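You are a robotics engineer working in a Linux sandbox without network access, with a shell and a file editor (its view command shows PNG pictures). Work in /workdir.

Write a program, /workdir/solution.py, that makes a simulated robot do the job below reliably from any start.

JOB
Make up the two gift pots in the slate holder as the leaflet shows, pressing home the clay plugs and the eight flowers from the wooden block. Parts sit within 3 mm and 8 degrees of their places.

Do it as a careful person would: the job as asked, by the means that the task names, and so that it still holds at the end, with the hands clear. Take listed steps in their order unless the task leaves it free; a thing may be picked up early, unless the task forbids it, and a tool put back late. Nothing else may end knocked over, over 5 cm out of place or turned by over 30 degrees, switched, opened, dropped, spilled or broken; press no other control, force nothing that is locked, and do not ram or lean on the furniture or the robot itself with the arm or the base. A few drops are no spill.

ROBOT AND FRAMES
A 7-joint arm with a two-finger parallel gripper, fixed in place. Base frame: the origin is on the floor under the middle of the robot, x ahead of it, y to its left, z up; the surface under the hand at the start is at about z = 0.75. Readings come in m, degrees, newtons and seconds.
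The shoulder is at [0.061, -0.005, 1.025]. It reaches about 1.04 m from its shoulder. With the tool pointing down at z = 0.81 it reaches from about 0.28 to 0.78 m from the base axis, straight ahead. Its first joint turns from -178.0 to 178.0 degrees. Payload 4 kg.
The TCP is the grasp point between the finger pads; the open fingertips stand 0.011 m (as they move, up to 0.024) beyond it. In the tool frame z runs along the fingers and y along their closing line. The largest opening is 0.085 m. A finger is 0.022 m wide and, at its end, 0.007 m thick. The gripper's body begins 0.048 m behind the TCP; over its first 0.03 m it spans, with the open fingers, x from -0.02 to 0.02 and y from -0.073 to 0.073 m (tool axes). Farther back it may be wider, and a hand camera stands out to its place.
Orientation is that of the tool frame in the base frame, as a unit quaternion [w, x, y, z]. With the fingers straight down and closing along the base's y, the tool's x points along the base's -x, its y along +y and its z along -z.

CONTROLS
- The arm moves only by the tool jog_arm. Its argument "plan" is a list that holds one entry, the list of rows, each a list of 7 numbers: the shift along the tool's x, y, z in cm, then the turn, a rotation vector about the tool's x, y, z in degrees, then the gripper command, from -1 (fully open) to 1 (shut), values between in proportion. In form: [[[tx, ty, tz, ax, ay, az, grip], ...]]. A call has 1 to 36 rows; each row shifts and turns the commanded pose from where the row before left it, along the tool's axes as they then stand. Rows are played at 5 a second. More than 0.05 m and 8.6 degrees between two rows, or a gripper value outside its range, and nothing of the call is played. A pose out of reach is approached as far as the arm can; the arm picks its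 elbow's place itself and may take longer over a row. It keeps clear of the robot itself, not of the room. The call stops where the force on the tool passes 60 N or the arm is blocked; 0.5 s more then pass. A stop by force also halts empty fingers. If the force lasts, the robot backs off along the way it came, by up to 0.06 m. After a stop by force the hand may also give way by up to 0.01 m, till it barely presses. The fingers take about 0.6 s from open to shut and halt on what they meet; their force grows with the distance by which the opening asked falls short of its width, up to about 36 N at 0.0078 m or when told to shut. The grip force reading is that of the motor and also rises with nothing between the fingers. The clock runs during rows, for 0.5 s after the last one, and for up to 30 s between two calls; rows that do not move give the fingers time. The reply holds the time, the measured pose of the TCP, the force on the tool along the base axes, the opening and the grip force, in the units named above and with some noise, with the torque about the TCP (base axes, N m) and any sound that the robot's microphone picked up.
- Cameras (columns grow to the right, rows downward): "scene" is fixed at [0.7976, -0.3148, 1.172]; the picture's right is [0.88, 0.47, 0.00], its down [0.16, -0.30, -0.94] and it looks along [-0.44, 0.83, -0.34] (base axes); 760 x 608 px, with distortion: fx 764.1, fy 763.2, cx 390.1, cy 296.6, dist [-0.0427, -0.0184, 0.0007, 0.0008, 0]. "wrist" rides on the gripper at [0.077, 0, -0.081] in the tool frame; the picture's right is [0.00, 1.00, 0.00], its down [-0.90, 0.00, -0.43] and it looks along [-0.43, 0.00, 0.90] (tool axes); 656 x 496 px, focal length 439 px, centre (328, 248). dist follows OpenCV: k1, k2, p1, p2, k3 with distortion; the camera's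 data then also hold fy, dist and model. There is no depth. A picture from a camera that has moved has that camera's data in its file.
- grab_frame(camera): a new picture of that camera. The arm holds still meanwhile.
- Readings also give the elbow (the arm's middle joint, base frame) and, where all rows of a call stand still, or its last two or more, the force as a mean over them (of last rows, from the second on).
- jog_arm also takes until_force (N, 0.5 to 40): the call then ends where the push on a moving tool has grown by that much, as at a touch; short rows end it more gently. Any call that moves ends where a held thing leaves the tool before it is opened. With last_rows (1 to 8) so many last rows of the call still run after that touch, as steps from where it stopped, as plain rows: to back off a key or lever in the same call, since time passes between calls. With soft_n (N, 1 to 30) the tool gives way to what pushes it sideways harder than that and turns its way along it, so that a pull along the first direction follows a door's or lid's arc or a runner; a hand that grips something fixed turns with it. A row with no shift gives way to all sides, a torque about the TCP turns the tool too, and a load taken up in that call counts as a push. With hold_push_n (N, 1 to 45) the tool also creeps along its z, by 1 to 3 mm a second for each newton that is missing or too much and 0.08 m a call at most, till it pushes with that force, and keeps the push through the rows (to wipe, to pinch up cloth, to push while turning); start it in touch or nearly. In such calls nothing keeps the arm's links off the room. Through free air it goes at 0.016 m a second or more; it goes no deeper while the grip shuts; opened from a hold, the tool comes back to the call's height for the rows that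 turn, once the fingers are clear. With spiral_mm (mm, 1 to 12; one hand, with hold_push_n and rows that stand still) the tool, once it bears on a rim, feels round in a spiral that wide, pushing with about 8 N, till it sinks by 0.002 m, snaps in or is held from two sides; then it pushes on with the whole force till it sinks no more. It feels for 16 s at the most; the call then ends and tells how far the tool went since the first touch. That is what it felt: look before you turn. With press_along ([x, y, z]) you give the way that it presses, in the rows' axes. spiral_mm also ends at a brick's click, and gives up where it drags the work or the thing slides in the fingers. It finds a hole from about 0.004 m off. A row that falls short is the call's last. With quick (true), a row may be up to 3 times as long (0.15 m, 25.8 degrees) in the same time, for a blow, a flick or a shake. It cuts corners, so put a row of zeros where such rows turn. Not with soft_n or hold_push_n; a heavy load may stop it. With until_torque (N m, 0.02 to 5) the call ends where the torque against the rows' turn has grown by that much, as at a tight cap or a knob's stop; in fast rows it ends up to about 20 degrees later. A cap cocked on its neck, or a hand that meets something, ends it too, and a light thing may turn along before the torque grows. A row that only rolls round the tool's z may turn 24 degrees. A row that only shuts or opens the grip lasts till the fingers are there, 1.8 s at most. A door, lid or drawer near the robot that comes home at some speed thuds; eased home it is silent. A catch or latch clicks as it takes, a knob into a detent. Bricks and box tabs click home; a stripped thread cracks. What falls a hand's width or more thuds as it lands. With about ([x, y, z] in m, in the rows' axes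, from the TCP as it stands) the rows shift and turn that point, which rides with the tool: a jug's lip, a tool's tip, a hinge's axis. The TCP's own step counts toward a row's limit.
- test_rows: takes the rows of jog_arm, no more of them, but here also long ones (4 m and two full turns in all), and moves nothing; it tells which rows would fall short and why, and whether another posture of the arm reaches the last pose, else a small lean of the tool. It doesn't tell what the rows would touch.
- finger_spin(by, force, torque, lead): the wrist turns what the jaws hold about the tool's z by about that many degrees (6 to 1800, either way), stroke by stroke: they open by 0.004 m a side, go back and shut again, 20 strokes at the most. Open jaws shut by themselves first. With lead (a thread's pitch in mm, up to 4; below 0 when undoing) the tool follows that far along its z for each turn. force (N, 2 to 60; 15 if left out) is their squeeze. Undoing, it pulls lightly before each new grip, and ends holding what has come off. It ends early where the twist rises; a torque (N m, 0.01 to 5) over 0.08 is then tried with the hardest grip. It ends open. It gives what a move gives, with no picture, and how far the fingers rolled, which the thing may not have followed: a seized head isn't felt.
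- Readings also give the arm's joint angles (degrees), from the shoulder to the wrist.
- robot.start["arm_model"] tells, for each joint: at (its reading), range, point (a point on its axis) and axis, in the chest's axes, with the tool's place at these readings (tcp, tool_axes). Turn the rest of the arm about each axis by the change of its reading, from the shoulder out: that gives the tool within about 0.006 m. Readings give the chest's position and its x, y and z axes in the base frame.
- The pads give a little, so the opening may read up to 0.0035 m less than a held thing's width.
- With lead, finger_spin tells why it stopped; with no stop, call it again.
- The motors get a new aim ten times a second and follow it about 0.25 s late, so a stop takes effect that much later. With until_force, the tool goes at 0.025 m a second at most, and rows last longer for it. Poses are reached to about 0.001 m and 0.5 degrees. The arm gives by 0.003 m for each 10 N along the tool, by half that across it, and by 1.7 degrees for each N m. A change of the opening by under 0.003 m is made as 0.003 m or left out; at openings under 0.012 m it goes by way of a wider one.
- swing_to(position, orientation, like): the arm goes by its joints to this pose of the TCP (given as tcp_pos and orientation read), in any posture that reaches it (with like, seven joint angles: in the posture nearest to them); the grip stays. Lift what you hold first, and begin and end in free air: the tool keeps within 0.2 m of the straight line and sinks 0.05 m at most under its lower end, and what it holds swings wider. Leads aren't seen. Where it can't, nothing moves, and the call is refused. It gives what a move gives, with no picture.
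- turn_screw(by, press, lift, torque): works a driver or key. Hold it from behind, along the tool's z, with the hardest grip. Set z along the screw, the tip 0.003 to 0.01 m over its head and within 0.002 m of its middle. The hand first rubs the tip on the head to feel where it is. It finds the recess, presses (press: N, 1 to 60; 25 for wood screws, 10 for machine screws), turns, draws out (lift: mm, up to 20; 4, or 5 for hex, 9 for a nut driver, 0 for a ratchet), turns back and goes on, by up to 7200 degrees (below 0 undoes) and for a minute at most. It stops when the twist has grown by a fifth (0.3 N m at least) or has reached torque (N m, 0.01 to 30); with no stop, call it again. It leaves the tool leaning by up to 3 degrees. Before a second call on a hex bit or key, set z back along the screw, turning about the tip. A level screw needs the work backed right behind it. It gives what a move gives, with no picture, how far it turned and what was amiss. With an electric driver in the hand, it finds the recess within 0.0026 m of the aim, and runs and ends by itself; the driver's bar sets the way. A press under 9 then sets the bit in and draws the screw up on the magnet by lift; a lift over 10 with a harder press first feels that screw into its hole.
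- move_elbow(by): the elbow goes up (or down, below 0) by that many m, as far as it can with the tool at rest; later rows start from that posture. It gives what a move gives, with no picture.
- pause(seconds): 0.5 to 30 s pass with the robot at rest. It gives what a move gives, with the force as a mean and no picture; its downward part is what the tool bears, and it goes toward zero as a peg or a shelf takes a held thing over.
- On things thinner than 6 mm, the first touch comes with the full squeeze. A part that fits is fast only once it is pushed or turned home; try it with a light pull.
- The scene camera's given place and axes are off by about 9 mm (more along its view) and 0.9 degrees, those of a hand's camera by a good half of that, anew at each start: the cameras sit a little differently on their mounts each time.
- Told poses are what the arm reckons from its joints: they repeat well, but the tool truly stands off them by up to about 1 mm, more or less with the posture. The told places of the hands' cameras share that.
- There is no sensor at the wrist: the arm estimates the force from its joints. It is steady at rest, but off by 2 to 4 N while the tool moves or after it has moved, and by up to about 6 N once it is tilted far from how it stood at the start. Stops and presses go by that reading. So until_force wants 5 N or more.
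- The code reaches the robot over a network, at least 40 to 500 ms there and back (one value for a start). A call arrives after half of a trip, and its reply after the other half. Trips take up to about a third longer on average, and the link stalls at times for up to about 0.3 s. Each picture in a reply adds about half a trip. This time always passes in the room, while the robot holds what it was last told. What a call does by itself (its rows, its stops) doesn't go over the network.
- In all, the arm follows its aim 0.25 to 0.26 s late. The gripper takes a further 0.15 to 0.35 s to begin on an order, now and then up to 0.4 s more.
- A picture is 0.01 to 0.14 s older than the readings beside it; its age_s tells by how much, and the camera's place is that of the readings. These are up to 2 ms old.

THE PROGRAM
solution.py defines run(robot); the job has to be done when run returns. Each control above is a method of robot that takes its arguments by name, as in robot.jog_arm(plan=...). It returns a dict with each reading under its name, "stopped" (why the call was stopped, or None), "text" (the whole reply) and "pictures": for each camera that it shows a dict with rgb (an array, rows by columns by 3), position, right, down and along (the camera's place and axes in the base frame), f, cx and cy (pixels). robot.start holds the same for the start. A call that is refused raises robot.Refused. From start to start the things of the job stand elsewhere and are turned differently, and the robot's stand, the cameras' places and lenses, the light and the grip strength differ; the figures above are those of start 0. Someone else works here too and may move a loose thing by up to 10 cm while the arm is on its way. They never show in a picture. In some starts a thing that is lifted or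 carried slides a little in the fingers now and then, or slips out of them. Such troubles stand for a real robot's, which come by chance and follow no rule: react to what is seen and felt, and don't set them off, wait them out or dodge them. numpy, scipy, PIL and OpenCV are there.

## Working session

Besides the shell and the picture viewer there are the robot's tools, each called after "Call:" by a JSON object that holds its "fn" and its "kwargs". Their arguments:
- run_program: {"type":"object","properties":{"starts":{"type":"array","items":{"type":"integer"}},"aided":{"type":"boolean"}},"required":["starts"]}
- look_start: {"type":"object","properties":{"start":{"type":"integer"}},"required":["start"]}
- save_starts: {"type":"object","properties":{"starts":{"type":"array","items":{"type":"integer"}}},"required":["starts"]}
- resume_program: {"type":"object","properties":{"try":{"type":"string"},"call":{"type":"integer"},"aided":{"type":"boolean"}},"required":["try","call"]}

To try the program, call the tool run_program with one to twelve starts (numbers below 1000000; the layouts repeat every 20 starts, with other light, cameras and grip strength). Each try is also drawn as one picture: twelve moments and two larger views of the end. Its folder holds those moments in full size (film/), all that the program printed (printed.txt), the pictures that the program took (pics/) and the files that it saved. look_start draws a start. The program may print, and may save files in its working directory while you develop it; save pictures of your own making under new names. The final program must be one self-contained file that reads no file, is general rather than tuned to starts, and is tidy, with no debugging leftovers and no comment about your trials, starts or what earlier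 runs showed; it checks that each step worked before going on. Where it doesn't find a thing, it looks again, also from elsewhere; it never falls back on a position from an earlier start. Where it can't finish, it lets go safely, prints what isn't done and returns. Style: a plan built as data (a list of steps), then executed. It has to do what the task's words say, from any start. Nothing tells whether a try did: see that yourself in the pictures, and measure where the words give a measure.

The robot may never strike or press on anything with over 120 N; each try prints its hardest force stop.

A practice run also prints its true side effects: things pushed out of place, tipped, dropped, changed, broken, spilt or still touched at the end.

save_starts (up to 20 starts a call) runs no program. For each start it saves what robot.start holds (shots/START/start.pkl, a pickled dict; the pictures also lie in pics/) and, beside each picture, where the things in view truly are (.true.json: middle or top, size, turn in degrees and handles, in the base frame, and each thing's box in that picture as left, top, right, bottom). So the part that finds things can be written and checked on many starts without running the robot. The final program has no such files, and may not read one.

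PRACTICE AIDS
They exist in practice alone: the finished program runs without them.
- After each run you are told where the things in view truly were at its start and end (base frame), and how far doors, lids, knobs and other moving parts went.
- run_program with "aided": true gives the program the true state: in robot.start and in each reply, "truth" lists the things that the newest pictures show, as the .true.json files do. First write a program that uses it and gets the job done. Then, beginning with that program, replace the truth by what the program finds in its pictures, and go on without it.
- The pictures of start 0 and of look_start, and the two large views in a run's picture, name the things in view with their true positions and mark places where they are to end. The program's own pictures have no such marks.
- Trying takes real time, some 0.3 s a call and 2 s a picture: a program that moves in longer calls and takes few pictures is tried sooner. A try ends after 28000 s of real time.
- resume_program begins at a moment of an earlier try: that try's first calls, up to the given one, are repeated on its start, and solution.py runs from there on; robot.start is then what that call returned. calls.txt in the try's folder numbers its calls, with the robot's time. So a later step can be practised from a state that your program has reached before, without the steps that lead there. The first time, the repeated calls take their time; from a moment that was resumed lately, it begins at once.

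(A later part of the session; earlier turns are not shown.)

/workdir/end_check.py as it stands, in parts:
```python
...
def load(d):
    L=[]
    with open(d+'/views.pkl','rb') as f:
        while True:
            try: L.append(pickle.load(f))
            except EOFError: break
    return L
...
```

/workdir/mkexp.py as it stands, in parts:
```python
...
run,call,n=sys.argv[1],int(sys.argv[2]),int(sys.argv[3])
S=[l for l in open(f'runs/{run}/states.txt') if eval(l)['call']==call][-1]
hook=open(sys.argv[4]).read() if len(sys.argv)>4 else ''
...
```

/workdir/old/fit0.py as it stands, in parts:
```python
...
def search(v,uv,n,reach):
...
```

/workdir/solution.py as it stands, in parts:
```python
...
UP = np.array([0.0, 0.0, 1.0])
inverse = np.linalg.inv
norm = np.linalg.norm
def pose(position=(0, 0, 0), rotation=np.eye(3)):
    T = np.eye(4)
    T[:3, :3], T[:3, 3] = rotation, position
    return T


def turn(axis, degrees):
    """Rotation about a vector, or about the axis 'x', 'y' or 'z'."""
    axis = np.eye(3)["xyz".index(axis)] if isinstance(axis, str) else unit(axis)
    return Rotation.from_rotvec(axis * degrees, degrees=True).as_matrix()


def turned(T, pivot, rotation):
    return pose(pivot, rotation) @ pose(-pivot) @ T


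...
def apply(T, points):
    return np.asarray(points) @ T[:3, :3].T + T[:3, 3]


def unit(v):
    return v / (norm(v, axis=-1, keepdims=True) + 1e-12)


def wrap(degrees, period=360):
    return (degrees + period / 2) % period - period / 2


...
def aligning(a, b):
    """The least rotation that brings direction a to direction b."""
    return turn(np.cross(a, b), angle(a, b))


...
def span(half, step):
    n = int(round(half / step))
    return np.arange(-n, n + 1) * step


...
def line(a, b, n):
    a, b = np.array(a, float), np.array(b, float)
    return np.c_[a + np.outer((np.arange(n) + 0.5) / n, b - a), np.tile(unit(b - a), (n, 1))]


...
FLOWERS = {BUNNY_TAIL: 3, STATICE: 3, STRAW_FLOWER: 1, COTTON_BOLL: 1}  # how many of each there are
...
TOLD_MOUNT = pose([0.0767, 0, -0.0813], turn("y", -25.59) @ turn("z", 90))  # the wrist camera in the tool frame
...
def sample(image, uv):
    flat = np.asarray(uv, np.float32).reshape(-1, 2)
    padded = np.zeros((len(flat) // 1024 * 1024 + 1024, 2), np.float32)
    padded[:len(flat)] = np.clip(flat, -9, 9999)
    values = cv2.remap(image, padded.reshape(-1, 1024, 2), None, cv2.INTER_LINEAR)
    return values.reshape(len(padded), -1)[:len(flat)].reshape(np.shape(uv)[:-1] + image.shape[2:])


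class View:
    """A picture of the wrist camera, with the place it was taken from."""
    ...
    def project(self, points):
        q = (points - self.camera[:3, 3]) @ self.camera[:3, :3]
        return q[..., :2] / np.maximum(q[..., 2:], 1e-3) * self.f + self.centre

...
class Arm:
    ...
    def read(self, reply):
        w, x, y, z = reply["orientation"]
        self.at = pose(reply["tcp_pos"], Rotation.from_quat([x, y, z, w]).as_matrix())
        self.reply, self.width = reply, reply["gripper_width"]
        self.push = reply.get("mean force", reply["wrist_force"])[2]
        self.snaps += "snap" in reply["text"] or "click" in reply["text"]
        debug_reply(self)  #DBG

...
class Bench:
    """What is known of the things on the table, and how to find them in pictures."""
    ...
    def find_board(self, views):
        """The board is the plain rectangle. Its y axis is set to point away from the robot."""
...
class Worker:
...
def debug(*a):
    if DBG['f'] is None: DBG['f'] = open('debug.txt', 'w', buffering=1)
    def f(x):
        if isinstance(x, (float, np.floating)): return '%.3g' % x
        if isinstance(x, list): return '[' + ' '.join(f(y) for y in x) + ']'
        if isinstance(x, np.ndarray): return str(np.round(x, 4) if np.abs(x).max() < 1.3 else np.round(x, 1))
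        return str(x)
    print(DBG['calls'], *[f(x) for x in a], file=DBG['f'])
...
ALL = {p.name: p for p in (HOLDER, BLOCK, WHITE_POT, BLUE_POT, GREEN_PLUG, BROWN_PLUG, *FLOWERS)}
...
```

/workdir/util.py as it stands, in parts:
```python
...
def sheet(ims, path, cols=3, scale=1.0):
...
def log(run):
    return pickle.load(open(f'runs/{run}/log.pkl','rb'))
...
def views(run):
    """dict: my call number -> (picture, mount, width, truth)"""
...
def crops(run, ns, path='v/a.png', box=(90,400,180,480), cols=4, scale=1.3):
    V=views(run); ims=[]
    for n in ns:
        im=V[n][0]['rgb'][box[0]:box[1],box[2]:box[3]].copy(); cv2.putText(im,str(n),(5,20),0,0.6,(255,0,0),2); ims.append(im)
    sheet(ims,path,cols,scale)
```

```bash
cd /workdir; cat > t_drag.py <<'E'
import sys,re,glob,json
from solution import *
from util import views
def vec(s): return np.array(s.split(),float)
rows=[]
for d in sorted(sum([glob.glob(f'runs/{a}_*') for a in sys.argv[1:]],[])):
    txt=open(d+'/debug.txt').read(); lines=txt.split('\n')
    files=sorted(glob.glob(f'{d}/pics/*_wrist.json'), key=lambda f:int(f.split('/')[-1].split('_')[0]))[1:]
    from end_check import load
    L=load(d); cam={l[0]:f for l,f in zip(L,files)}
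    step=''
    for i,l in enumerate(lines):
        if '=====' in l: step=l.split('===== ')[1]
        if ' aim ' not in l: continue
        n=int(l.split()[0]); m=re.match(r'\d+ fit (\w+ plug) \[(.*?)\] yaw (\S+)',lines[i-1]); plug,c0,y0=m.group(1),vec(m.group(2)),float(m.group(3))
        h=[x for x in lines[:i] if ' hold ' in x][-1]; m=re.match(r'\d+ hold (.*?) \[(.*?)\].*truth in hand \[(.*?)\] mine \[(.*?)\]',h)
        if not m: continue
        fl=ALL[m.group(1)]; tip,tr,mine=vec(m.group(2))/1000,vec(m.group(3))/1000,vec(m.group(4))/1000
        head=tip+unit(mine-tip)*fl.waist
        j=next((k for k in range(i,len(lines)) if ' depth ' in lines[k] or 'SETBACK' in lines[k]))
        if 'SETBACK' in lines[j]: continue
        tcp=vec(re.search(r'jog \d+ \[(.*?)\]',lines[j-1]).group(1))/1000
        nxt=next((x for x in lines[j:] if ' fit '+plug in x),None)
        if not nxt: continue
        m=re.match(r'\d+ fit (\w+ plug) \[(.*?)\] yaw (\S+)',nxt); c1,y1=vec(m.group(2)),float(m.group(3))
        p=json.load(open(cam[n])); R=(pose(p['position'],np.column_stack([p[k] for k in ('right','down','along')]))@inverse(TOLD_MOUNT))[:3,:3]
        hole=step.split(', ')[1]
        if hole=='middle': continue
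        tipw,headw=tcp+R@tip,tcp+R@head
        cands=[c0+turn('z',y0+k)@[0,-0.015,0] for k in (0,120,240)]; k=int(np.argmin([norm((c-tipw)[:2]) for c in cands]))
        h0=cands[k]; dy=wrap(y1-y0,120); h1=c1+turn('z',y0+120*k+dy)@[0,-0.015,0]
        t=unit(np.cross(UP,h0-c0)); F=np.c_[unit(R[:,0]*[1,1,0]),R[:,1]].T
        rows.append(np.r_[dy,(headw-h0)@t*1000,(tipw-h0)@t*1000,F@(h1-h0)*1000,F@(headw-h0)*1000,F@(tipw-h0)*1000,(tr-mine)*1000,F@t])
        print(d[5:],n,fl.name[:5],'dyaw %.1f'%dy,np.round(rows[-1][1:],1))
A=np.array(rows); np.save('v/drag.npy',A)
print('mean',A.mean(0).round(2)); print('sd  ',A.std(0).round(2))
print('corr dyaw~head_t, tip_t',np.corrcoef(A[:,:3].T)[0].round(2))
for ax in (0,1):
    X=np.c_[np.ones(len(A)),A[:,5+ax],A[:,7+ax]]; b=np.linalg.lstsq(X,A[:,3+ax],rcond=None)[0]; print('axis',ax,'const, head, tip',b.round(2),'resid',(A[:,3+ax]-X@b).std().round(2))
X=np.c_[A[:,12],A[:,13],A[:,5]*A[:,12],A[:,6]*A[:,13],A[:,7]*A[:,12],A[:,8]*A[:,13]]; b=np.linalg.lstsq(X,A[:,0],rcond=None)[0]; print('dyaw: const x,y; head x,y; tip x,y',b.round(2),(A[:,0]-X@b).std().round(2))
E
python3 t_drag.py 019 023 025 | tail -48
```

```text
025_start82 232 stati dyaw -0.1 [-0.8  0.1  0.4 -0.4  1.4 -1.  -0.   0.   0.1  0.2 -0.9 -0.   1. ]
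025_start82 257 stati dyaw -0.5 [ 0.4 -0.  -0.1  0.7  0.5 -1.8 -0.5  0.1  0.3  0.1 -1.5 -0.5 -0.9]
025_start82 283 stati dyaw 0.5 [-0.3 -0.1  0.3 -0.4  0.4  0.1 -0.6  0.1  1.6 -0.2 -1.8 -0.  -1. ]
025_start83 128 bunny dyaw -1.5 [-0.7 -0.2  0.9 -0.   0.2  5.4  0.2  0.8  1.1 -0.1 -1.  -1.  -0.3]
025_start83 151 bunny dyaw -1.6 [-0.3  0.7  0.7  0.1  0.5 -0.1 -0.1 -0.8  0.1 -0.2 -0.6 -0.5 -0.9]
025_start83 174 bunny dyaw -0.6 [-0.8  0.1 -0.  -0.3  0.6 -0.6  0.1  0.1  1.3 -0.9 -1.  -0.   1. ]
025_start83 198 stati dyaw 0.3 [ 0.  -0.3 -0.1 -0.1  0.7 -0.2 -0.4 -0.2  1.  -0.5 -0.5  0.3  1. ]
025_start83 222 stati dyaw -0.1 [-0.6 -0.   0.1  0.4  0.6  0.3  0.1 -0.1  1.2 -0.2 -0.6 -0.5 -0.9]
025_start83 246 stati dyaw 0.1 [ 1.6  0.5  0.5 -0.4  0.9 -1.5  0.1 -0.5  0.3  0.1 -0.7 -0.  -1. ]
025_start84 118 bunny dyaw 2.2 [ 1.4  0.2  0.7  0.6  1.4 -0.   0.3 -0.2  2.5  0.3 -2.4  0.9  0.5]
025_start84 141 bunny dyaw -1.8 [-1.3 -0.5  1.   0.7  2.1  0.2  0.3  0.4  0.5  1.4 -2.5 -0.5 -0.9]
025_start84 166 bunny dyaw 0.9 [ 0.4  0.3  0.2  0.4  1.6 -0.9  0.4 -0.4  1.8  0.  -2.6  0.  -1. ]
025_start84 190 stati dyaw -1.2 [-1.5 -0.1  0.2  0.2  1.4 -0.9  0.  -0.3  1.9 -0.3 -1.8 -1.   0.3]
025_start84 213 stati dyaw -0.9 [ 0.1  0.5 -0.2  0.3  1.4 -0.5  0.  -0.5  1.8 -0.9 -0.9 -0.5 -0.9]
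025_start84 236 stati dyaw 1.1 [ 0.2  0.1 -0.  -0.4  0.8 -0.1 -0.6 -0.1  0.4 -0.9 -1.5 -0.  -1. ]
025_start85 143 bunny dyaw 4.2 [ 1.9  0.2  2.3 -0.4  1.6 -1.9  0.5 -0.   0.7 -0.8 -2.3  0.7 -0.7]
025_start85 177 bunny dyaw 0.6 [-0.2 -0.2 -0.3  0.6  1.4 -1.6  0.2 -0.4  0.3 -0.5  0.   0.5  0.9]
025_start85 199 bunny dyaw -0.4 [ 0.2 -0.3  0.7  0.6  2.1 -0.1  0.5  0.4  1.1  0.7 -1.2  0.  -1. ]
025_start85 222 stati dyaw 4.1 [ 1.2 -0.4  1.5 -0.3  1.3 -0.5 -0.1  0.6 -0.1 -0.7 -0.7  0.9 -0.5]
025_start85 244 stati dyaw -1.6 [-0.8  0.1 -1.1 -1.1  0.9 -2.6  0.2 -0.3  0.5 -0.6 -1.4  0.5  0.9]
025_start85 269 stati dyaw -0.3 [ 0.7 -0.4  0.4  0.2  0.7 -2.5 -0.1  0.1  0.8  0.2 -1.8 -0.  -1. ]
025_start86 120 bunny dyaw 0.1 [-0.3  0.6 -0.   0.3  1.1  0.1  0.2  0.6  1.2  0.1 -2.  -0.3  1. ]
025_start86 144 bunny dyaw -2.1 [-0.6 -0.1  1.5  0.2  2.  -0.5  0.5 -0.2  0.2  0.2 -1.8 -0.5 -0.9]
025_start86 178 bunny dyaw -0.3 [-1.4 -0.1 -0.9  0.2  0.2 -9.9  0.1 -1.7  0.1 -0.4 -1.2  0.   1. ]
025_start86 202 stati dyaw 0.4 [-0.9 -0.4  0.1 -0.2  2.1 -0.5  0.4 -0.3  0.2 -0.5 -0.7 -0.3  1. ]
025_start86 227 stati dyaw -0.5 [-0.1  0.6 -0.   0.6  1.2 -0.7 -0.4 -0.5 -0.6  0.5 -0.4 -0.5 -0.9]
025_start86 251 stati dyaw 0.9 [-0.8 -0.4  0.5 -0.1  1.   0.9 -0.2  0.4  1.2 -0.2 -1.4  0.  -1. ]
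025_start89 122 bunny dyaw 0.2 [-0.1 -0.3  0.1 -0.1  1.5  0.6  0.5 -0.1  1.6 -0.5 -1.1 -0.5  0.9]
025_start89 146 bunny dyaw -0.9 [-1.8 -0.3 -0.2  0.3  0.7  1.4 -0.3  0.4  1.3  0.  -1.7 -0.5 -0.9]
025_start89 170 bunny dyaw -0.8 [ 0.2  0.5 -0.9 -0.3  1.6  0.4  0.  -0.4  0.5 -0.1 -1.8 -0.  -1. ]
025_start89 194 stati dyaw -0.3 [ 0.2 -0.6  0.1 -0.   1.5 -0.1  0.2 -0.6  0.4 -1.2 -0.9 -0.   1. ]
025_start89 217 stati dyaw -0.5 [-0.5  0.5  0.3 -0.3  1.4  0.2 -0.1 -0.5  1.6  0.  -1.2 -0.5 -0.9]
025_start89 241 stati dyaw -0.2 [ 0.6  0.2  0.  -0.1  0.4  0.7 -0.   0.2  1.8  0.7 -1.3 -0.   1. ]
025_start93 131 bunny dyaw 2.2 [ 1.7  0.5  0.9  0.6  2.   0.5  0.5 -0.   0.8 -0.5 -2.1  0.9 -0.5]
025_start93 153 bunny dyaw -0.1 [-0.1  0.1 -0.1 -0.3  1.3 -1.2  0.4 -0.2  0.4 -0.3 -1.7  0.5  0.9]
025_start93 219 stati dyaw 0.8 [-0.7  0.5  1.  -1.   0.3 14.8  0.6  2.6  0.   0.3  0.2  0.7 -0.7]
025_start98 120 bunny dyaw 0.3 [ 0.1  0.2  0.4 -0.7  1.1 -1.   0.2  0.   1.4  0.3 -1.6  0.7  0.7]
025_start98 144 bunny dyaw -1.0 [ 0.5 -0.2  0.6  0.4 -0.1 -0.5  0.1  0.2  1.8  0.2 -1.5 -0.5 -0.9]
025_start98 168 bunny dyaw 1.0 [ 1.7  0.4  0.8 -0.7  1.1 -1.7  0.2 -0.4  0.4 -0.7 -1.9  0.  -1. ]
025_start98 193 stati dyaw -0.8 [-1.4 -0.1 -0.4 -0.5 -0.5 -1.2 -0.5  0.   1.   0.5 -1.1  0.3  1. ]
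025_start98 216 stati dyaw 0.1 [-0.  -0.1 -0.1  0.2  0.7 -0.6 -0.3  0.3  0.8  0.4 -1.  -0.5 -0.9]
025_start98 240 stati dyaw 1.2 [-0.6 -0.3  0.4 -0.5  0.5  0.3 -0.1  0.3  0.9 -0.6 -1.5 -0.  -1. ]
mean [ 0.01 -0.05 -0.02  0.21 -0.01  1.18 -0.3   0.14 -0.01  0.69 -0.05 -1.46 -0.01 -0.24]
sd   [1.08 0.89 0.32 0.6  0.61 0.58 2.18 0.33 0.46 0.68 0.48 0.57 0.35 0.91]
corr dyaw~head_t, tip_t [1.   0.61 0.21]
axis 0 const, head, tip [0.13 0.03 0.36] resid 0.58
axis 1 const, head, tip [-0.02 -0.03  0.19] resid 0.61
dyaw: const x,y; head x,y; tip x,y [ 1.25 -0.    0.44  0.15  0.63 -0.01] 0.8
```

```bash
cd /workdir; f(){ awk -v a=$2 -v b=$3 '$1>=a && $1<=b' runs/025_start$1/debug.txt | grep -v "direct" | sed 's/stopped in row \([0-9]*\).*/STOP \1/; s/J3.*J7 [-0-9.]*//' | cut -c1-170; echo; }; f 83 292 298; f 86 163 171; f 86 271 278; f 93 194 256
```

```text
292   jog 519 [350.4 541.8 982.7] F [-0.4 2 -1] w 21.3 g 17 
293 hold straw flower [0 0.4 106] change [0 0 0] 0.000115 truth in hand [-0.8 -0 53.7] mine [0.1 0.2 55.2] tilt 2
293 fit brown plug [0.3514 0.5422 0.8033] yaw -14.2 tilt 0.0 score 0.913 err [0.4 0.2 1.3] 0.801 0
294   jog 521 [351.3 542.  944.9] F [1 2.1 -1.1] w 20.3 g 12.9 
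295 hold straw flower [0 0.4 106] change [0 0 0] 0.000115 truth in hand [-1.1 2.5 52.9] mine [0.1 0.2 55.2] tilt 5
295 fit brown plug [0.3511 0.542  0.8032] yaw -14.0 tilt 0.0 score 0.905 err [0.1 0 1.2] 1.01 0
295 aim [ -0.5  -0.1 -22.2]
296   jog 522 [350.1 542.6 943.1] F [0.7 1.8 -1.2] w 20.3 g 14.2 
297   jog 525 [350.7 541.7 934.6] F [0.8 1 0.8] w 20.3 g 13  STOP 9
298   jog 527 [350.4 542.2 934.6] F [0.1 1 0.5] w 20.3 g 13  STOP 5
298 short 1.6
298 SETBACK the straw flower does not go in

163   jog 307 [425.9 521.3 998.3] F [0.7 0.9 0.2] w 13.2 g 18.4 
164 hold bunny tail [0.8 -0 76.8] change [0 0 0] 0.000115 truth in hand [0.7 -0.6 39.3] mine [0.9 -0 40.3] tilt 1
164 tip [332.8 247.5] [0.2 4.2] gain 30.5 level 0.432
164 hold bunny tail [-1 0.1 76.7] change [-1.9 0.1 -0] 1.74 truth in hand [0.7 -0.6 39.3] mine [0.2 0 40.3] tilt 1
164 choose [0.3998 0.4716 0.893 ] roll -83.2 lean 0.378 gap 0.00491 cost 4.31
165   jog 314 [400.9 472.5 953.9] F [1.4 0.5 -0.2] w 12.8 g 18.1 
166 hold bunny tail [-1 0.1 76.7] change [0 0 0] 0.000115 truth in hand [1 2.2 38.9] mine [0.2 0 40.3] tilt 6
166 fit green plug [0.3865 0.4802 0.8024] yaw -61.0 tilt 0.0 score 0.909 err [0.5 0.2 0.4] 0.0376 0
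167   jog 316 [399.4 472.  914.5] F [1.1 1.2 2.3] w 13.2 g 18 
168 hold bunny tail [-1 0.1 76.7] change [0 0 0] 0.000115 truth in hand [0.8 2.8 38.5] mine [0.2 0 40.3] tilt 6
168 fit green plug [0.3864 0.4802 0.8023] yaw -61.6 tilt 0.0 score 0.911 err [0.4 0.2 0.3] -0.583 0
168 aim [ -1.4   0.  -21.7]
169   jog 318 [399.7 472.  913.7] F [1.2 1 2.2] w 13.2 g 18.3 
170   jog 321 [399.4 472.9 905.6] F [1.8 0.3 2.4] w 13.2 g 18.2  STOP 10
171   jog 322 [399.2 472.7 905.4] F [1.6 0.7 1.7] w 13.2 g 18  STOP 5
171 short 1.03
171 SETBACK the bunny tail does not go in

271 hold cotton boll [-0.2 0.3 107] change [0 0 0] 0.000115 truth in hand [0 1.1 54.1] mine [-0.1 0.1 56.2] tilt 1
271 tip [332.8 221.8] [3.  3.6] gain 50.9 level 0.492
271 hold cotton boll [-2 1.7 107] change [-1.8 1.4 -0] 1.44 truth in hand [0 1.1 54.1] mine [-0.9 0.8 56.2] tilt 1
271 choose [0.3873 0.482  0.9235] roll -42.2 lean 0.182 gap 0.0101 cost 0.696
272   jog 499 [387.9 482.5 982.5] F [1.6 1.1 1.3] w 20.8 g 20 
273 hold cotton boll [-2 1.7 107] change [0 0 0] 0.000115 truth in hand [-0.3 1.3 54.5] mine [-0.9 0.8 56.2] tilt 1
273 fit green plug [0.3869 0.4799 0.8025] yaw -61.7 tilt 0.0 score 0.93 err [0.9 -0.1 0.5] 0.268 0
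274   jog 501 [387.6 482.  945.8] F [1.6 0.7 1.9] w 20.8 g 20.5 
275 hold cotton boll [-2 1.7 107] change [0 0 0] 0.000115 truth in hand [-1 1.1 53.8] mine [-0.9 0.8 56.2] tilt 1
275 fit green plug [0.3868 0.4801 0.8025] yaw -61.6 tilt 0.0 score 0.944 err [0.8 0.1 0.5] 0.404 0
275 aim [ -1.1  -0.9 -22.4]
276   jog 503 [387.7 482.  944.9] F [1.7 0.2 1.9] w 20.8 g 20.5 
277   jog 505 [388.1 481.8 936.8] F [1.7 -0.5 2.7] w 20.8 g 20.2  STOP 9
278   jog 507 [388.4 482.2 936.3] F [1.6 0.1 2.1] w 20.8 g 20.3  STOP 4
278 short 0.759
278 SETBACK the cotton boll does not go in

194 hold statice sprig [-0.9 -0.1 76.2] change [0 0 0] 0.000115 truth in hand [-1.3 -0.3 40.6] mine [-0.9 -0 42.2] tilt 1
194 tip [338.7 242.4] [-3.1  4.8] gain 16.4 level 0.386
194 hold statice sprig [-3 -1.3 76.2] change [-2.1 -1.2 -0.1] 2.29 truth in hand [-1.3 -0.3 40.6] mine [-1.8 -0.6 42.2] tilt 1
194 choose [ 0.4093 -0.0092  0.8924] roll 2.31 lean 0.844 gap 0.0459 cost 0.0132
195   jog 360 [409.2  -8.6 952.6] F [-0.4 1 -0.2] w 14.4 g 18.9 
196 hold statice sprig [-3 -1.3 76.2] change [0 0 0] 0.000115 truth in hand [-0.8 -0.9 40.6] mine [-1.8 -0.6 42.2] tilt 1
196 fit brown plug [0.3968 0.0016 0.8027] yaw 45.7 tilt 0.0 score 0.942 err [0.8 -0.4 0.7] -0.335 0
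197   jog 362 [409.6 -10.2 915.1] F [-0.1 0.8 -0.6] w 14.8 g 19.8 
198 hold statice sprig [-3 -1.3 76.2] change [0 0 0] 0.000115 truth in hand [-1.2 -0.5 40.1] mine [-1.8 -0.6 42.2] tilt 1
198 fit brown plug [0.3966 0.0018 0.8023] yaw 45.5 tilt 0.0 score 0.901 err [0.6 -0.2 0.3] -0.528 0
198 aim [ -1.7   0.8 -22.6]
199   jog 364 [409.   -9.2 913.2] F [0.4 0.5 -0.9] w 14.8 g 20.1 
200   jog 366 [409.7  -9.  905.2] F [-0.2 0.3 0.3] w 14.8 g 19.9  STOP 8
201   jog 367 [410.   -9.  905.2] F [-0.1 0.2 0.1] w 14.8 g 20.1  STOP 3
201 short 0.657
201 SETBACK the statice sprig does not go in
202   jog 368 [409.1  -8.9 950.1] F [0.7 0.1 -1.6] w 14.8 g 20 
202 ===== statice into the brown plug, front
202 choose [ 0.4094 -0.0095  0.8917] roll 2.02 lean 0.844 gap 0.0452 cost 0.0101
202 choose [ 0.5594 -0.0095  1.    ] roll 1.56 lean 0.000115 gap 0.144 cost 0.76
203   jog 371 [559.8  -9.2 999.6] F [-0.4 0.3 0.5] w 14.8 g 19.9 
204 hold statice sprig [-3 -1.3 75.5] change [0 0 0] 0.000115 truth in hand [-0.8 -0.5 40.6] mine [-1.8 -0.6 41.6] tilt 1
204 tip [335.6 247.8] [-0.1327 -1.1414] gain 17.7 level 0.377
204 hold statice sprig [-2.5 -1.4 75.5] change [0.5 -0.1 0] 0.482 truth in hand [-0.8 -0.5 40.6] mine [-1.6 -0.6 41.6] tilt 1
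204 choose [ 0.4093 -0.0097  0.8917] roll 2.06 lean 0.491 gap 0.0452 cost 0.0125
205   jog 375 [408.9  -9.6 952. ] F [-0.6 -1 -0.6] w 14.8 g 19.3 
206 hold statice sprig [-2.5 -1.4 75.5] change [0 0 0] 0.000115 truth in hand [-1 -3.8 40] mine [-1.6 -0.6 41.6] tilt 8
206 fit brown plug [0.3967 0.0017 0.8023] yaw 45.9 tilt 0.0 score 0.895 err [0.7 -0.3 0.3] -0.13 0
207   jog 376 [409.2  -9.5 914.3] F [0.1 0.1 -0.6] w 14.8 g 18.6 
208 hold statice sprig [-2.5 -1.4 75.5] change [0 0 0] 0.000115 truth in hand [-0.6 -3.6 40.3] mine [-1.6 -0.6 41.6] tilt 8
208 fit brown plug [0.3965 0.0017 0.8023] yaw 45.6 tilt 0.0 score 0.906 err [0.5 -0.3 0.3] -0.408 0
208 aim [ -1.6  -0.4 -22.7]
209   jog 378 [409.2  -9.3 912.3] F [-0.3 -0.3 -0.1] w 14.8 g 19.6 
210   jog 380 [410.3  -9.4 904.1] F [-0.4 -0.8 -0.4] w 14.8 g 19.7  STOP 9
211   jog 382 [409.7 -10.5 903.5] F [-0.6 -0.1 -0.8] w 14.4 g 19.1  STOP 3
212   jog 383 [409.6  -9.6 903. ] F [0.1 0.5 -0.9] w 14.4 g 18.5  STOP 4
212 short 2.21
212 SETBACK the statice sprig does not go in
213   jog 385 [409.2 -10.  950.6] F [-0.2 -2.4 -1] w 14.4 g 19.1 
213 ===== statice into the brown plug, front
213 choose [ 0.4093 -0.0097  0.8895] roll 2.19 lean 0.491 gap 0.043 cost 0.0111
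213 choose [ 0.5593 -0.0097  1.    ] roll 1.71 lean 0.000115 gap 0.143 cost 0.761
214   jog 388 [ 558.9   -9.4 1000.7] F [-1.2 -0.5 -0.6] w 14.4 g 18.6 
215 hold statice sprig [-2.5 -1.4 73.3] change [0 0 0] 0.000115 truth in hand [-1 -5.5 39.7] mine [-1.6 -0.6 39.3] tilt 12
215 tip [335.6 249. ] [-27.5  -1.2] gain 16.3 level 0.368
215 hold statice sprig [-1.3 -12.1 72.1] change [1.2 -10.7 -1.2] 10.4 truth in hand [-1 -5.5 39.7] mine [-1.1 -5.2 38.8] tilt 12
215 choose [ 0.4081 -0.008   0.8893] roll 1.88 lean 10.1 gap 0.0403 cost 0.0105
216   jog 391 [407.8  -7.9 949.1] F [0.6 -1.1 -0.1] w 14.4 g 19.4 
217 hold statice sprig [-1.3 -12.1 72.1] change [0 0 0] 0.000115 truth in hand [-1 -5.7 38.7] mine [-1.1 -5.2 38.8] tilt 2
217 fit brown plug [0.3965 0.0018 0.8023] yaw 45.9 tilt 0.0 score 0.937 err [0.5 -0.2 0.3] -0.101 0
218   jog 393 [408.7  -7.8 912.3] F [0 -0.8 -0.1] w 14.4 g 18.7 
219 hold statice sprig [-1.3 -12.1 72.1] change [0 0 0] 0.000115 truth in hand [-1.1 -4.9 39] mine [-1.1 -5.2 38.8] tilt 2
219 fit brown plug [0.3966 0.0016 0.8021] yaw 45.9 tilt 0.0 score 0.908 err [0.6 -0.4 0.1] -0.126 0
219 aim [ -1.9   0.3 -23. ]
220   jog 394 [407.9  -7.4 909.3] F [0.3 -1.4 0.1] w 14.4 g 18.6 
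221   jog 398 [408.2  -8.6 891.7] F [-0.5 0 0.6] w 14.4 g 18.7  STOP 13
222   jog 399 [407.8  -7.8 891.5] F [-0.9 -0.2 3.8] w 14.4 g 18.9 
223   jog 400 [408.   -8.  891.3] F [-0.4 -1.1 6.8] w 14.4 g 18.7 
224   jog 401 [408.2  -7.9 891. ] F [-1 -1.3 8.8] w 14.4 g 19.1 
225   jog 402 [408.5  -7.6 890.2] F [-1.3 -1.2 10.3] w 14.4 g 18.7  heard: snap
225 depth 13.4 snap 1
226   jog 404 [408.4  -7.9 890.4] F [-0.5 -0.6 -0.2] w 27.2 g 0 
227   jog 406 [407.3  -7.3 955.6] F [0.5 -1 -1.2] w 27.2 g 0.2 
228 head 1
228 ===== statice into the brown plug, back left
229   jog 408 [407.1  -7.3 955.4] F [0.4 -0.9 -1] w 35.2 g 0 
229 choose [ 0.4002 -0.177   0.8379] roll -2.51 lean 0.000115 gap 0.0321 cost 0.631
230   jog 411 [ 400.6 -177.2  926.9] F [-0.6 -1.2 0.9] w 35.2 g 0 
231 fit flower block [ 0.4753 -0.1473  0.7697] yaw 89.6 tilt 0.0 score 0.906 err [0.3 -0.3 -1.3] -0.396 0
232   jog 413 [ 399.5 -176.6  888.2] F [-0.2 0.6 -0.6] w 35.2 g 0.1 
233   jog 416 [ 400.  -176.8  837.4] F [-0.8 -0.1 -0.2] w 35.2 g 0 
234   jog 418 [ 399.8 -177.1  837.3] F [-0.7 -0.8 0.2] w 15.2 g 20.2 
235   jog 420 [ 399.9 -176.9  865.5] F [-0.6 -0.1 -0.6] w 14.4 g 19.1 
236 hold statice sprig [0 0.3 75.1] change [0 0 0] 0.000115 truth in hand [0.1 0.2 39.5] mine [0.1 0.1 41.1] tilt 1
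236 choose [ 0.3822 -0.0022  0.8911] roll -13.7 lean 0.000115 gap 0.0102 cost 0.519
236 choose [ 0.5322 -0.0022  1.    ] roll -13.9 lean 0.000115 gap 0.14 cost 2
237   jog 424 [532.   -1.5 999. ] F [0.5 -0.1 -0.8] w 14.4 g 19.4 
238 hold statice sprig [0 0.3 75.1] change [0 0 0] 0.000115 truth in hand [-0 0.5 39] mine [0.1 0.1 41.1] tilt 1
238 tip [339.8 241.3] [1.7 4.9] gain 17 level 0.379
238 hold statice sprig [-2.1 1 75.1] change [-2.1 0.7 -0] 2.11 truth in hand [-0 0.5 39] mine [-0.8 0.4 41.1] tilt 1
238 choose [ 0.3834 -0.0022  0.891 ] roll -13.7 lean 0.742 gap 0.00952 cost 0.662
239   jog 428 [383.4  -2.7 952.9] F [0.7 -0.9 0.1] w 14.4 g 18.3 
240 hold statice sprig [-2.1 1 75.1] change [0 0 0] 0.000115 truth in hand [0.3 3.3 38.9] mine [-0.8 0.4 41.1] tilt 8
240 fit brown plug [0.3974 0.0026 0.803 ] yaw 46.7 tilt 0.0 score 0.947 err [1.4 -0.4 1] 0.655 0
241   jog 430 [384.7  -1.7 914.2] F [-0.6 0.1 -0.9] w 14.4 g 19 
242 hold statice sprig [-2.1 1 75.1] change [0 0 0] 0.000115 truth in hand [-0.4 3.7 38.2] mine [-0.8 0.4 41.1] tilt 8
242 fit brown plug [0.3973 0.0027 0.8023] yaw 46.6 tilt 0.0 score 0.929 err [1.3 -0.3 0.3] 0.648 0
242 aim [ -2.1   0.5 -22.6]
243   jog 431 [383.7  -0.8 912.3] F [-0.1 -0.5 -0.3] w 14.4 g 18.9 
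244   jog 434 [385.6  -0.8 899.9] F [-0.5 -0.5 -0.5] w 14 g 17.9  STOP 12
245   jog 436 [382.6  -1.9 892.2] F [0.1 -0.4 0.3] w 14 g 17.6 
246   jog 437 [383.4  -1.5 891.4] F [-1.1 -0.5 2.5] w 14 g 18 
247   jog 438 [383.8  -1.2 890.6] F [-0.7 -0.5 4.4] w 14 g 17.7 
248   jog 439 [384.4  -1.1 889.9] F [-1.3 0 6.4] w 14 g 17.7 
249   jog 441 [383.9  -0.9 889.7] F [-0.9 -0.1 9.2] w 14 g 17.8 
250   jog 442 [383.8  -1.6 887.8] F [-0.9 -0.5 7.8] w 14 g 18.1 
250 depth 18 snap 0
251   jog 444 [383.5  -1.5 888.3] F [-0.7 -1.7 -1] w 26.8 g 0 
252   jog 446 [383.5  -1.3 954.8] F [0.3 -0.2 -1.5] w 26.8 g 0 
253 head 0
253 SETBACK the statice sprig does not stand in its hole
254   jog 448 [383.5  -1.3 954.7] F [0.4 -0.2 -1.4] w 46.8 g 0.1 
255   jog 449 [383.5  -1.3 954.7] F [0.4 -0.1 -1.4] w 46.8 g 0.1 
255 ===== statice into the brown plug, back left
255 choose [ 0.4449 -0.1297  1.0529] roll -11.4 lean 25 gap 0.18 cost 0.066
256   jog 452 [ 445.4 -130.3 1053.3] F [0.5 -0.1 0.1] w 46.8 g 0.1 
```

```bash
cd /workdir; python3 - <<'E'
from util import *
ims=[]
for run,ns in (('025_start86',(164,166,168,275)),('025_start93',(238,240,242,198)),('025_start83',(293,295,124,128))):
    V=views(run)
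    for n in ns:
        im=V[n][0]['rgb'][130:330,240:440].copy(); cv2.putText(im,str(n),(5,15),0,0.5,(255,0,0),1); ims.append(im)
sheet(ims,'v/a.png',4,2.0)
E
```

```text
(no output)
```

View /workdir/v/a.png

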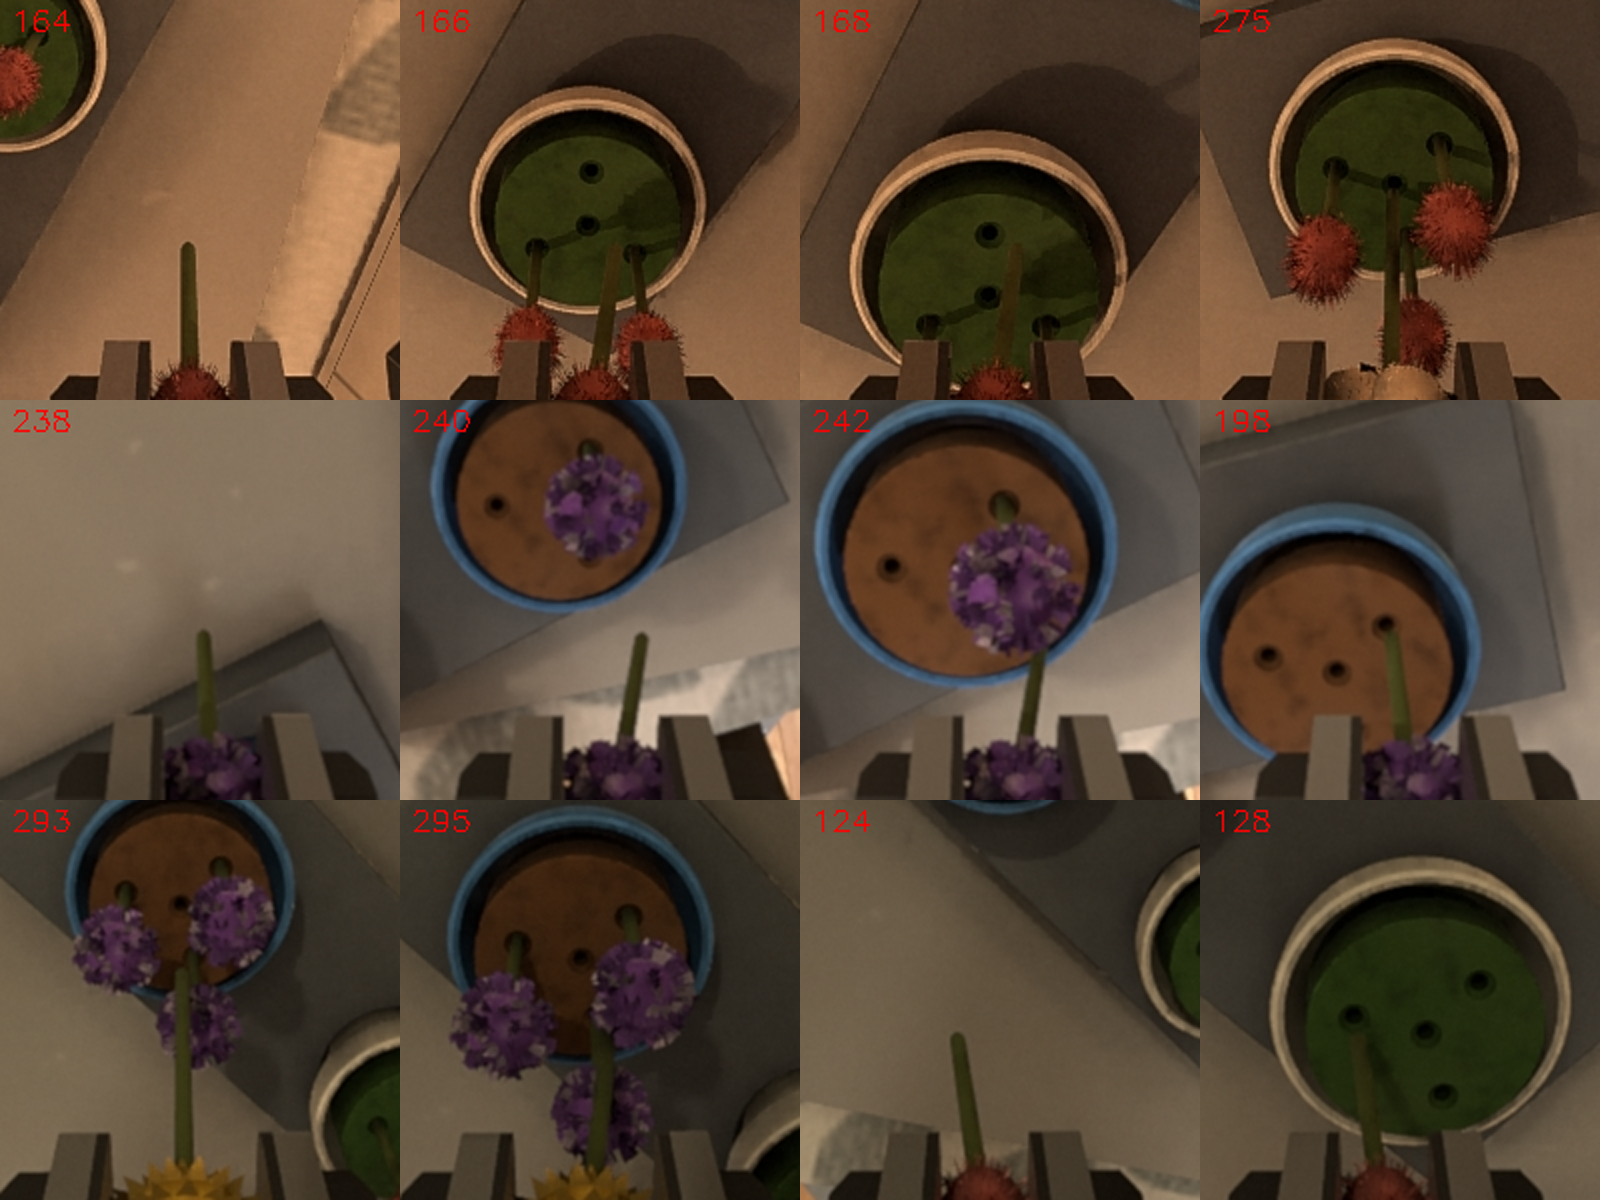

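```bash
cd /workdir; cat > t_slide.py <<'E'
import sys,re,glob,pickle
from solution import *
import solution
solution.debug=lambda *a:None
from util import views
def vec(s): return np.array(s.split(),float)
out=[]
for d in sorted(sum([glob.glob(f'runs/{a}_*') for a in sys.argv[1:]],[])):
    lines=open(d+'/debug.txt').read().split('\n'); V=views(d[5:])
    if not any(' aim ' in l for l in lines): continue
    b=Bench(); ks=sorted(V)
    try: b.grey=np.array([eval(l) for l in open(d+'/states.txt')][-1]['grey'])
    except Exception:
        b.find_board([View(*V[k][:2]) for k in ks[:3]])
    if b.grey is None: continue
    ref=None
    for i,l in enumerate(lines):
        m=re.match(r'(\d+) hold (.*?) \[(.*?)\].*truth in hand \[(.*?)\] mine \[(.*?)\]',l)
        if '=====' in l: ref=None
        if not m or ALL[m.group(2)] not in FLOWERS: continue
        n=int(m.group(1)); fl=ALL[m.group(2)]; tip,tr,mine=[vec(m.group(k))/1000 for k in (3,4,5)]
        sight=' tip ' in lines[i-1]
        if not sight and ref is None: continue
        head=tip+unit(mine-tip)*fl.waist
        p,mount,w,_=V[n]; view=View(p,mount)
        T=view.tool@pose(tip,aligning(UP,head-tip)); H=apply(view.tool,head)
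        pts=np.array([apply(turned(T,H,turn(view.tool[:3,0],a)),line(0.003*UP,(fl.waist-0.022)*UP,20)[:,:3]) for a in span(14,1)])
        rgb=sample(view.smooth,view.project(pts))
        if sight: ref=(np.median(rgb[14],axis=0),tr); continue
        out.append((d[5:],n,fl.name,(tr-ref[1])[1]*1000,rgb,ref[0],b.grey))
pickle.dump(out,open('v/slide.pkl','wb')); print(len(out))
E
python3 t_slide.py 019 023 025; cat > t_slide2.py <<'E'
import pickle,numpy as np
D=pickle.load(open('v/slide.pkl','rb'))
def ch(rgb): l=np.log(rgb+4); return np.stack([l[...,0]-l[...,1],l[...,2]-l[...,1],l.mean(-1)],-1)
print('stem chroma vs grey',np.mean([ch(d[5])-ch(d[6]) for d in D],0),np.std([ch(d[5])-ch(d[6]) for d in D],0))
for name in ('ref','const'):
  for sig in ((0.1,0.15,9),(0.12,0.25,9),(0.15,0.3,1.0),(0.1,0.25,0.7)):
    R=[]
    for run,n,fl,dy,rgb,ref,grey in D:
        c=ch(ref) if name=='ref' else ch(grey)+[-0.12,-0.45,-0.7]
        s=np.exp(-(((ch(rgb)-c)/sig)**2).sum(-1)).mean(1)
        a=np.arange(-14,15); R.append((abs(dy)>1.9,s[abs(a)>=3].max()-s[abs(a)<=1].max(),run,n,round(dy,1),a[s.argmax()]))
    pos=sorted(r[1] for r in R if r[0]); neg=sorted(R,key=lambda r:-r[1]); neg=[r for r in neg if not r[0]]
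    print(name,sig,'pos',np.round(pos,2),'neg top',[(round(r[1],2),r[2][-2:],r[3],r[4]) for r in neg[:5]])
E
python3 t_slide2.py | sed 's/np.float[0-9]*//g'
```

```text
338
stem chroma vs grey [-0.11848533 -0.62002735 -0.92225827] [0.02779923 0.06775543 0.15757909]
ref (0.1, 0.15, 9) pos [0.23 0.24 0.31 0.4  0.41 0.43 0.45 0.6  0.65 0.66 0.78 0.86 0.89] neg top [((0.3), '74', 166, (0.1)), ((0.28), '74', 164, (0.8)), ((-0.09), '72', 223, (0.0)), ((-0.11), '81', 268, (-0.4)), ((-0.11), '72', 225, (-0.4))]
ref (0.12, 0.25, 9) pos [0.32 0.36 0.45 0.47 0.52 0.58 0.67 0.72 0.76 0.8  0.87 0.91 0.94] neg top [((0.18), '74', 166, (0.1)), ((0.18), '74', 164, (0.8)), ((-0.11), '81', 268, (-0.4)), ((-0.13), '75', 269, (-0.3)), ((-0.13), '71', 268, (-0.4))]
ref (0.15, 0.3, 1.0) pos [0.38 0.44 0.45 0.49 0.59 0.65 0.67 0.79 0.79 0.85 0.89 0.93 0.95] neg top [((0.15), '74', 166, (0.1)), ((0.14), '74', 164, (0.8)), ((-0.13), '74', 264, (-0.1)), ((-0.14), '70', 271, (-0.1)), ((-0.14), '77', 262, (-0.8))]
ref (0.1, 0.25, 0.7) pos [0.29 0.4  0.42 0.46 0.5  0.5  0.6  0.76 0.77 0.78 0.86 0.86 0.91] neg top [((0.18), '74', 164, (0.8)), ((0.17), '74', 166, (0.1)), ((-0.13), '71', 268, (-0.4)), ((-0.15), '81', 268, (-0.4)), ((-0.17), '74', 264, (-0.1))]
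const (0.1, 0.15, 9) pos [0.04 0.1  0.17 0.28 0.46 0.51 0.52 0.55 0.59 0.59 0.63 0.69 0.78] neg top [((0.07), '74', 166, (0.1)), ((0.07), '86', 251, (0.2)), ((0.06), '86', 249, (0.0)), ((0.06), '81', 153, (0.0)), ((0.04), '86', 285, (0.7))]
const (0.12, 0.25, 9) pos [0.22 0.22 0.25 0.39 0.51 0.62 0.64 0.64 0.66 0.78 0.8  0.86 0.86] neg top [((0.15), '74', 166, (0.1)), ((0.13), '86', 249, (0.0)), ((0.06), '86', 251, (0.2)), ((0.05), '74', 164, (0.8)), ((0.0), '81', 153, (0.0))]
const (0.15, 0.3, 1.0) pos [0.26 0.27 0.3  0.39 0.45 0.59 0.63 0.67 0.71 0.75 0.85 0.86 0.89] neg top [((0.14), '86', 249, (0.0)), ((0.14), '74', 166, (0.1)), ((0.06), '86', 251, (0.2)), ((0.02), '74', 264, (-0.1)), ((0.02), '74', 164, (0.8))]
const (0.1, 0.25, 0.7) pos [0.14 0.16 0.23 0.33 0.38 0.47 0.54 0.61 0.62 0.65 0.79 0.84 0.85] neg top [((0.11), '86', 249, (0.0)), ((0.1), '74', 166, (0.1)), ((0.05), '86', 251, (0.2)), ((0.03), '74', 264, (-0.1)), ((0.02), '74', 164, (0.8))]
```

```bash
cd /workdir; sed -i 's/\[-0.12,-0.45,-0.7\]/[-0.12,-0.6,-0.9]/' t_slide2.py; python3 t_slide2.py | sed 's/np.float[0-9]*//g' | grep const; awk '$1>=160 && $1<=172' runs/019_start74/debug.txt | grep -v direct | cut -c1-170; python3 -c "
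from util import *
crops('019_start74',[162,164,166],box=(130,330,240,440),cols=3,scale=2)"
```

```text
const (0.1, 0.15, 9) pos [0.25 0.26 0.34 0.35 0.43 0.44 0.44 0.67 0.7  0.76 0.79 0.9  0.93] neg top [((0.27), '74', 166, (0.1)), ((0.24), '74', 164, (0.8)), ((-0.0), '86', 251, (0.2)), ((-0.01), '71', 268, (-0.4)), ((-0.03), '86', 249, (0.0))]
const (0.12, 0.25, 9) pos [0.31 0.38 0.47 0.5  0.54 0.59 0.59 0.74 0.77 0.87 0.87 0.95 0.96] neg top [((0.15), '74', 166, (0.1)), ((0.14), '74', 164, (0.8)), ((-0.06), '74', 264, (-0.1)), ((-0.06), '71', 268, (-0.4)), ((-0.1), '86', 249, (0.0))]
const (0.15, 0.3, 1.0) pos [0.38 0.46 0.5  0.51 0.59 0.61 0.63 0.78 0.8  0.87 0.89 0.95 0.96] neg top [((0.13), '74', 166, (0.1)), ((0.11), '74', 164, (0.8)), ((-0.06), '74', 264, (-0.1)), ((-0.1), '71', 268, (-0.4)), ((-0.11), '86', 249, (0.0))]
const (0.1, 0.25, 0.7) pos [0.29 0.42 0.44 0.47 0.49 0.49 0.53 0.75 0.76 0.81 0.83 0.92 0.93] neg top [((0.14), '74', 164, (0.8)), ((0.14), '74', 166, (0.1)), ((-0.05), '71', 268, (-0.4)), ((-0.05), '74', 264, (-0.1)), ((-0.1), '86', 249, (0.0))]
160 hold bunny tail [-0.2 0.1 76.5] change [0 -0 0] 0.000115 truth in hand [-2.2 1.1 39.1] mine [-0.2 0 40] tilt 1
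160 choose [0.5202 0.3354 0.8928] roll 59.1 lean 0.000115 gap 0.00382
160 choose [0.3952 0.3604 1.    ] roll 48.1 lean 0.000115 gap 0.127
161   jog 318 [ 395.5  360.6 1000.2] F [1.9 -0.8 0.9] w 13.7 g 19.4 J3 -24.8 J7 38.4
162 hold bunny tail [-0.2 0.1 76.5] change [0 -0 0] 0.000115 truth in hand [-2.4 0.4 39.2] mine [-0.2 0 40] tilt 1
162 tip [323.6 243.1] [2.  5.4] gain 22.4 level 0.386
162 hold bunny tail [-2.6 1 76.4] change [-2.4 0.8 -0.1] 2.33 truth in hand [-2.4 0.4 39.2] mine [-1.2 0.4 39.9] tilt 1
162 choose [0.521  0.3337 0.8928] roll -121 lean 0.847 gap 0.00575
163   jog 325 [521.1 333.7 952.4] F [0.9 -0.1 1.2] w 13.2 g 18.7 J3 18.5 J7 -113
164 hold bunny tail [-2.6 1 76.4] change [0 -0 0] 0.000115 truth in hand [-1.7 1.2 38.4] mine [-1.2 0.4 39.9] tilt 3
164 fit green plug [0.5195 0.3491 0.8026] yaw -114.6 tilt 0.0 score 0.901 err [1.5 0.1 0.6] 0.395 0
165   jog 328 [521.2 332.2 912.1] F [1.3 0.7 1.3] w 13.7 g 19.5 J3 18.3 J7 -112
166 hold bunny tail [-2.6 1 76.4] change [0 0 0] 0.000115 truth in hand [-1.4 0.5 38.1] mine [-1.2 0.4 39.9] tilt 3
166 fit green plug [0.5192 0.3493 0.8026] yaw -114.9 tilt 0.0 score 0.889 err [1.2 0.3 0.6] 0.0939 0
166 aim [ -1.6   1.2 -19.5]
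167   jog 330 [521.  333.4 911.4] F [1.6 -0.1 1.4] w 13.7 g 19 J3 18.3 J7 -112
168   jog 332 [521.2 333.1 894.6] F [1 0.4 2.2] w 13.7 g 18.5 J3 18.1 J7 -112
169   jog 333 [520.3 332.4 893.9] F [1.7 0.5 3.3] w 13.7 g 20.2 J3 18.1 J7 -112
170   jog 334 [520.9 333.3 893.6] F [0.4 -1 5.2] w 13.2 g 19.6 J3 18.2 J7 -112
171   jog 336 [520.7 333.4 893.3] F [1.1 -1.5 7.6] w 13.2 g 19.8 J3 18.1 J7 -112
172   jog 337 [520.9 333.3 893.1] F [0.9 -0.6 8.8] w 13.2 g 19 J3 18.2 J7 -112
```

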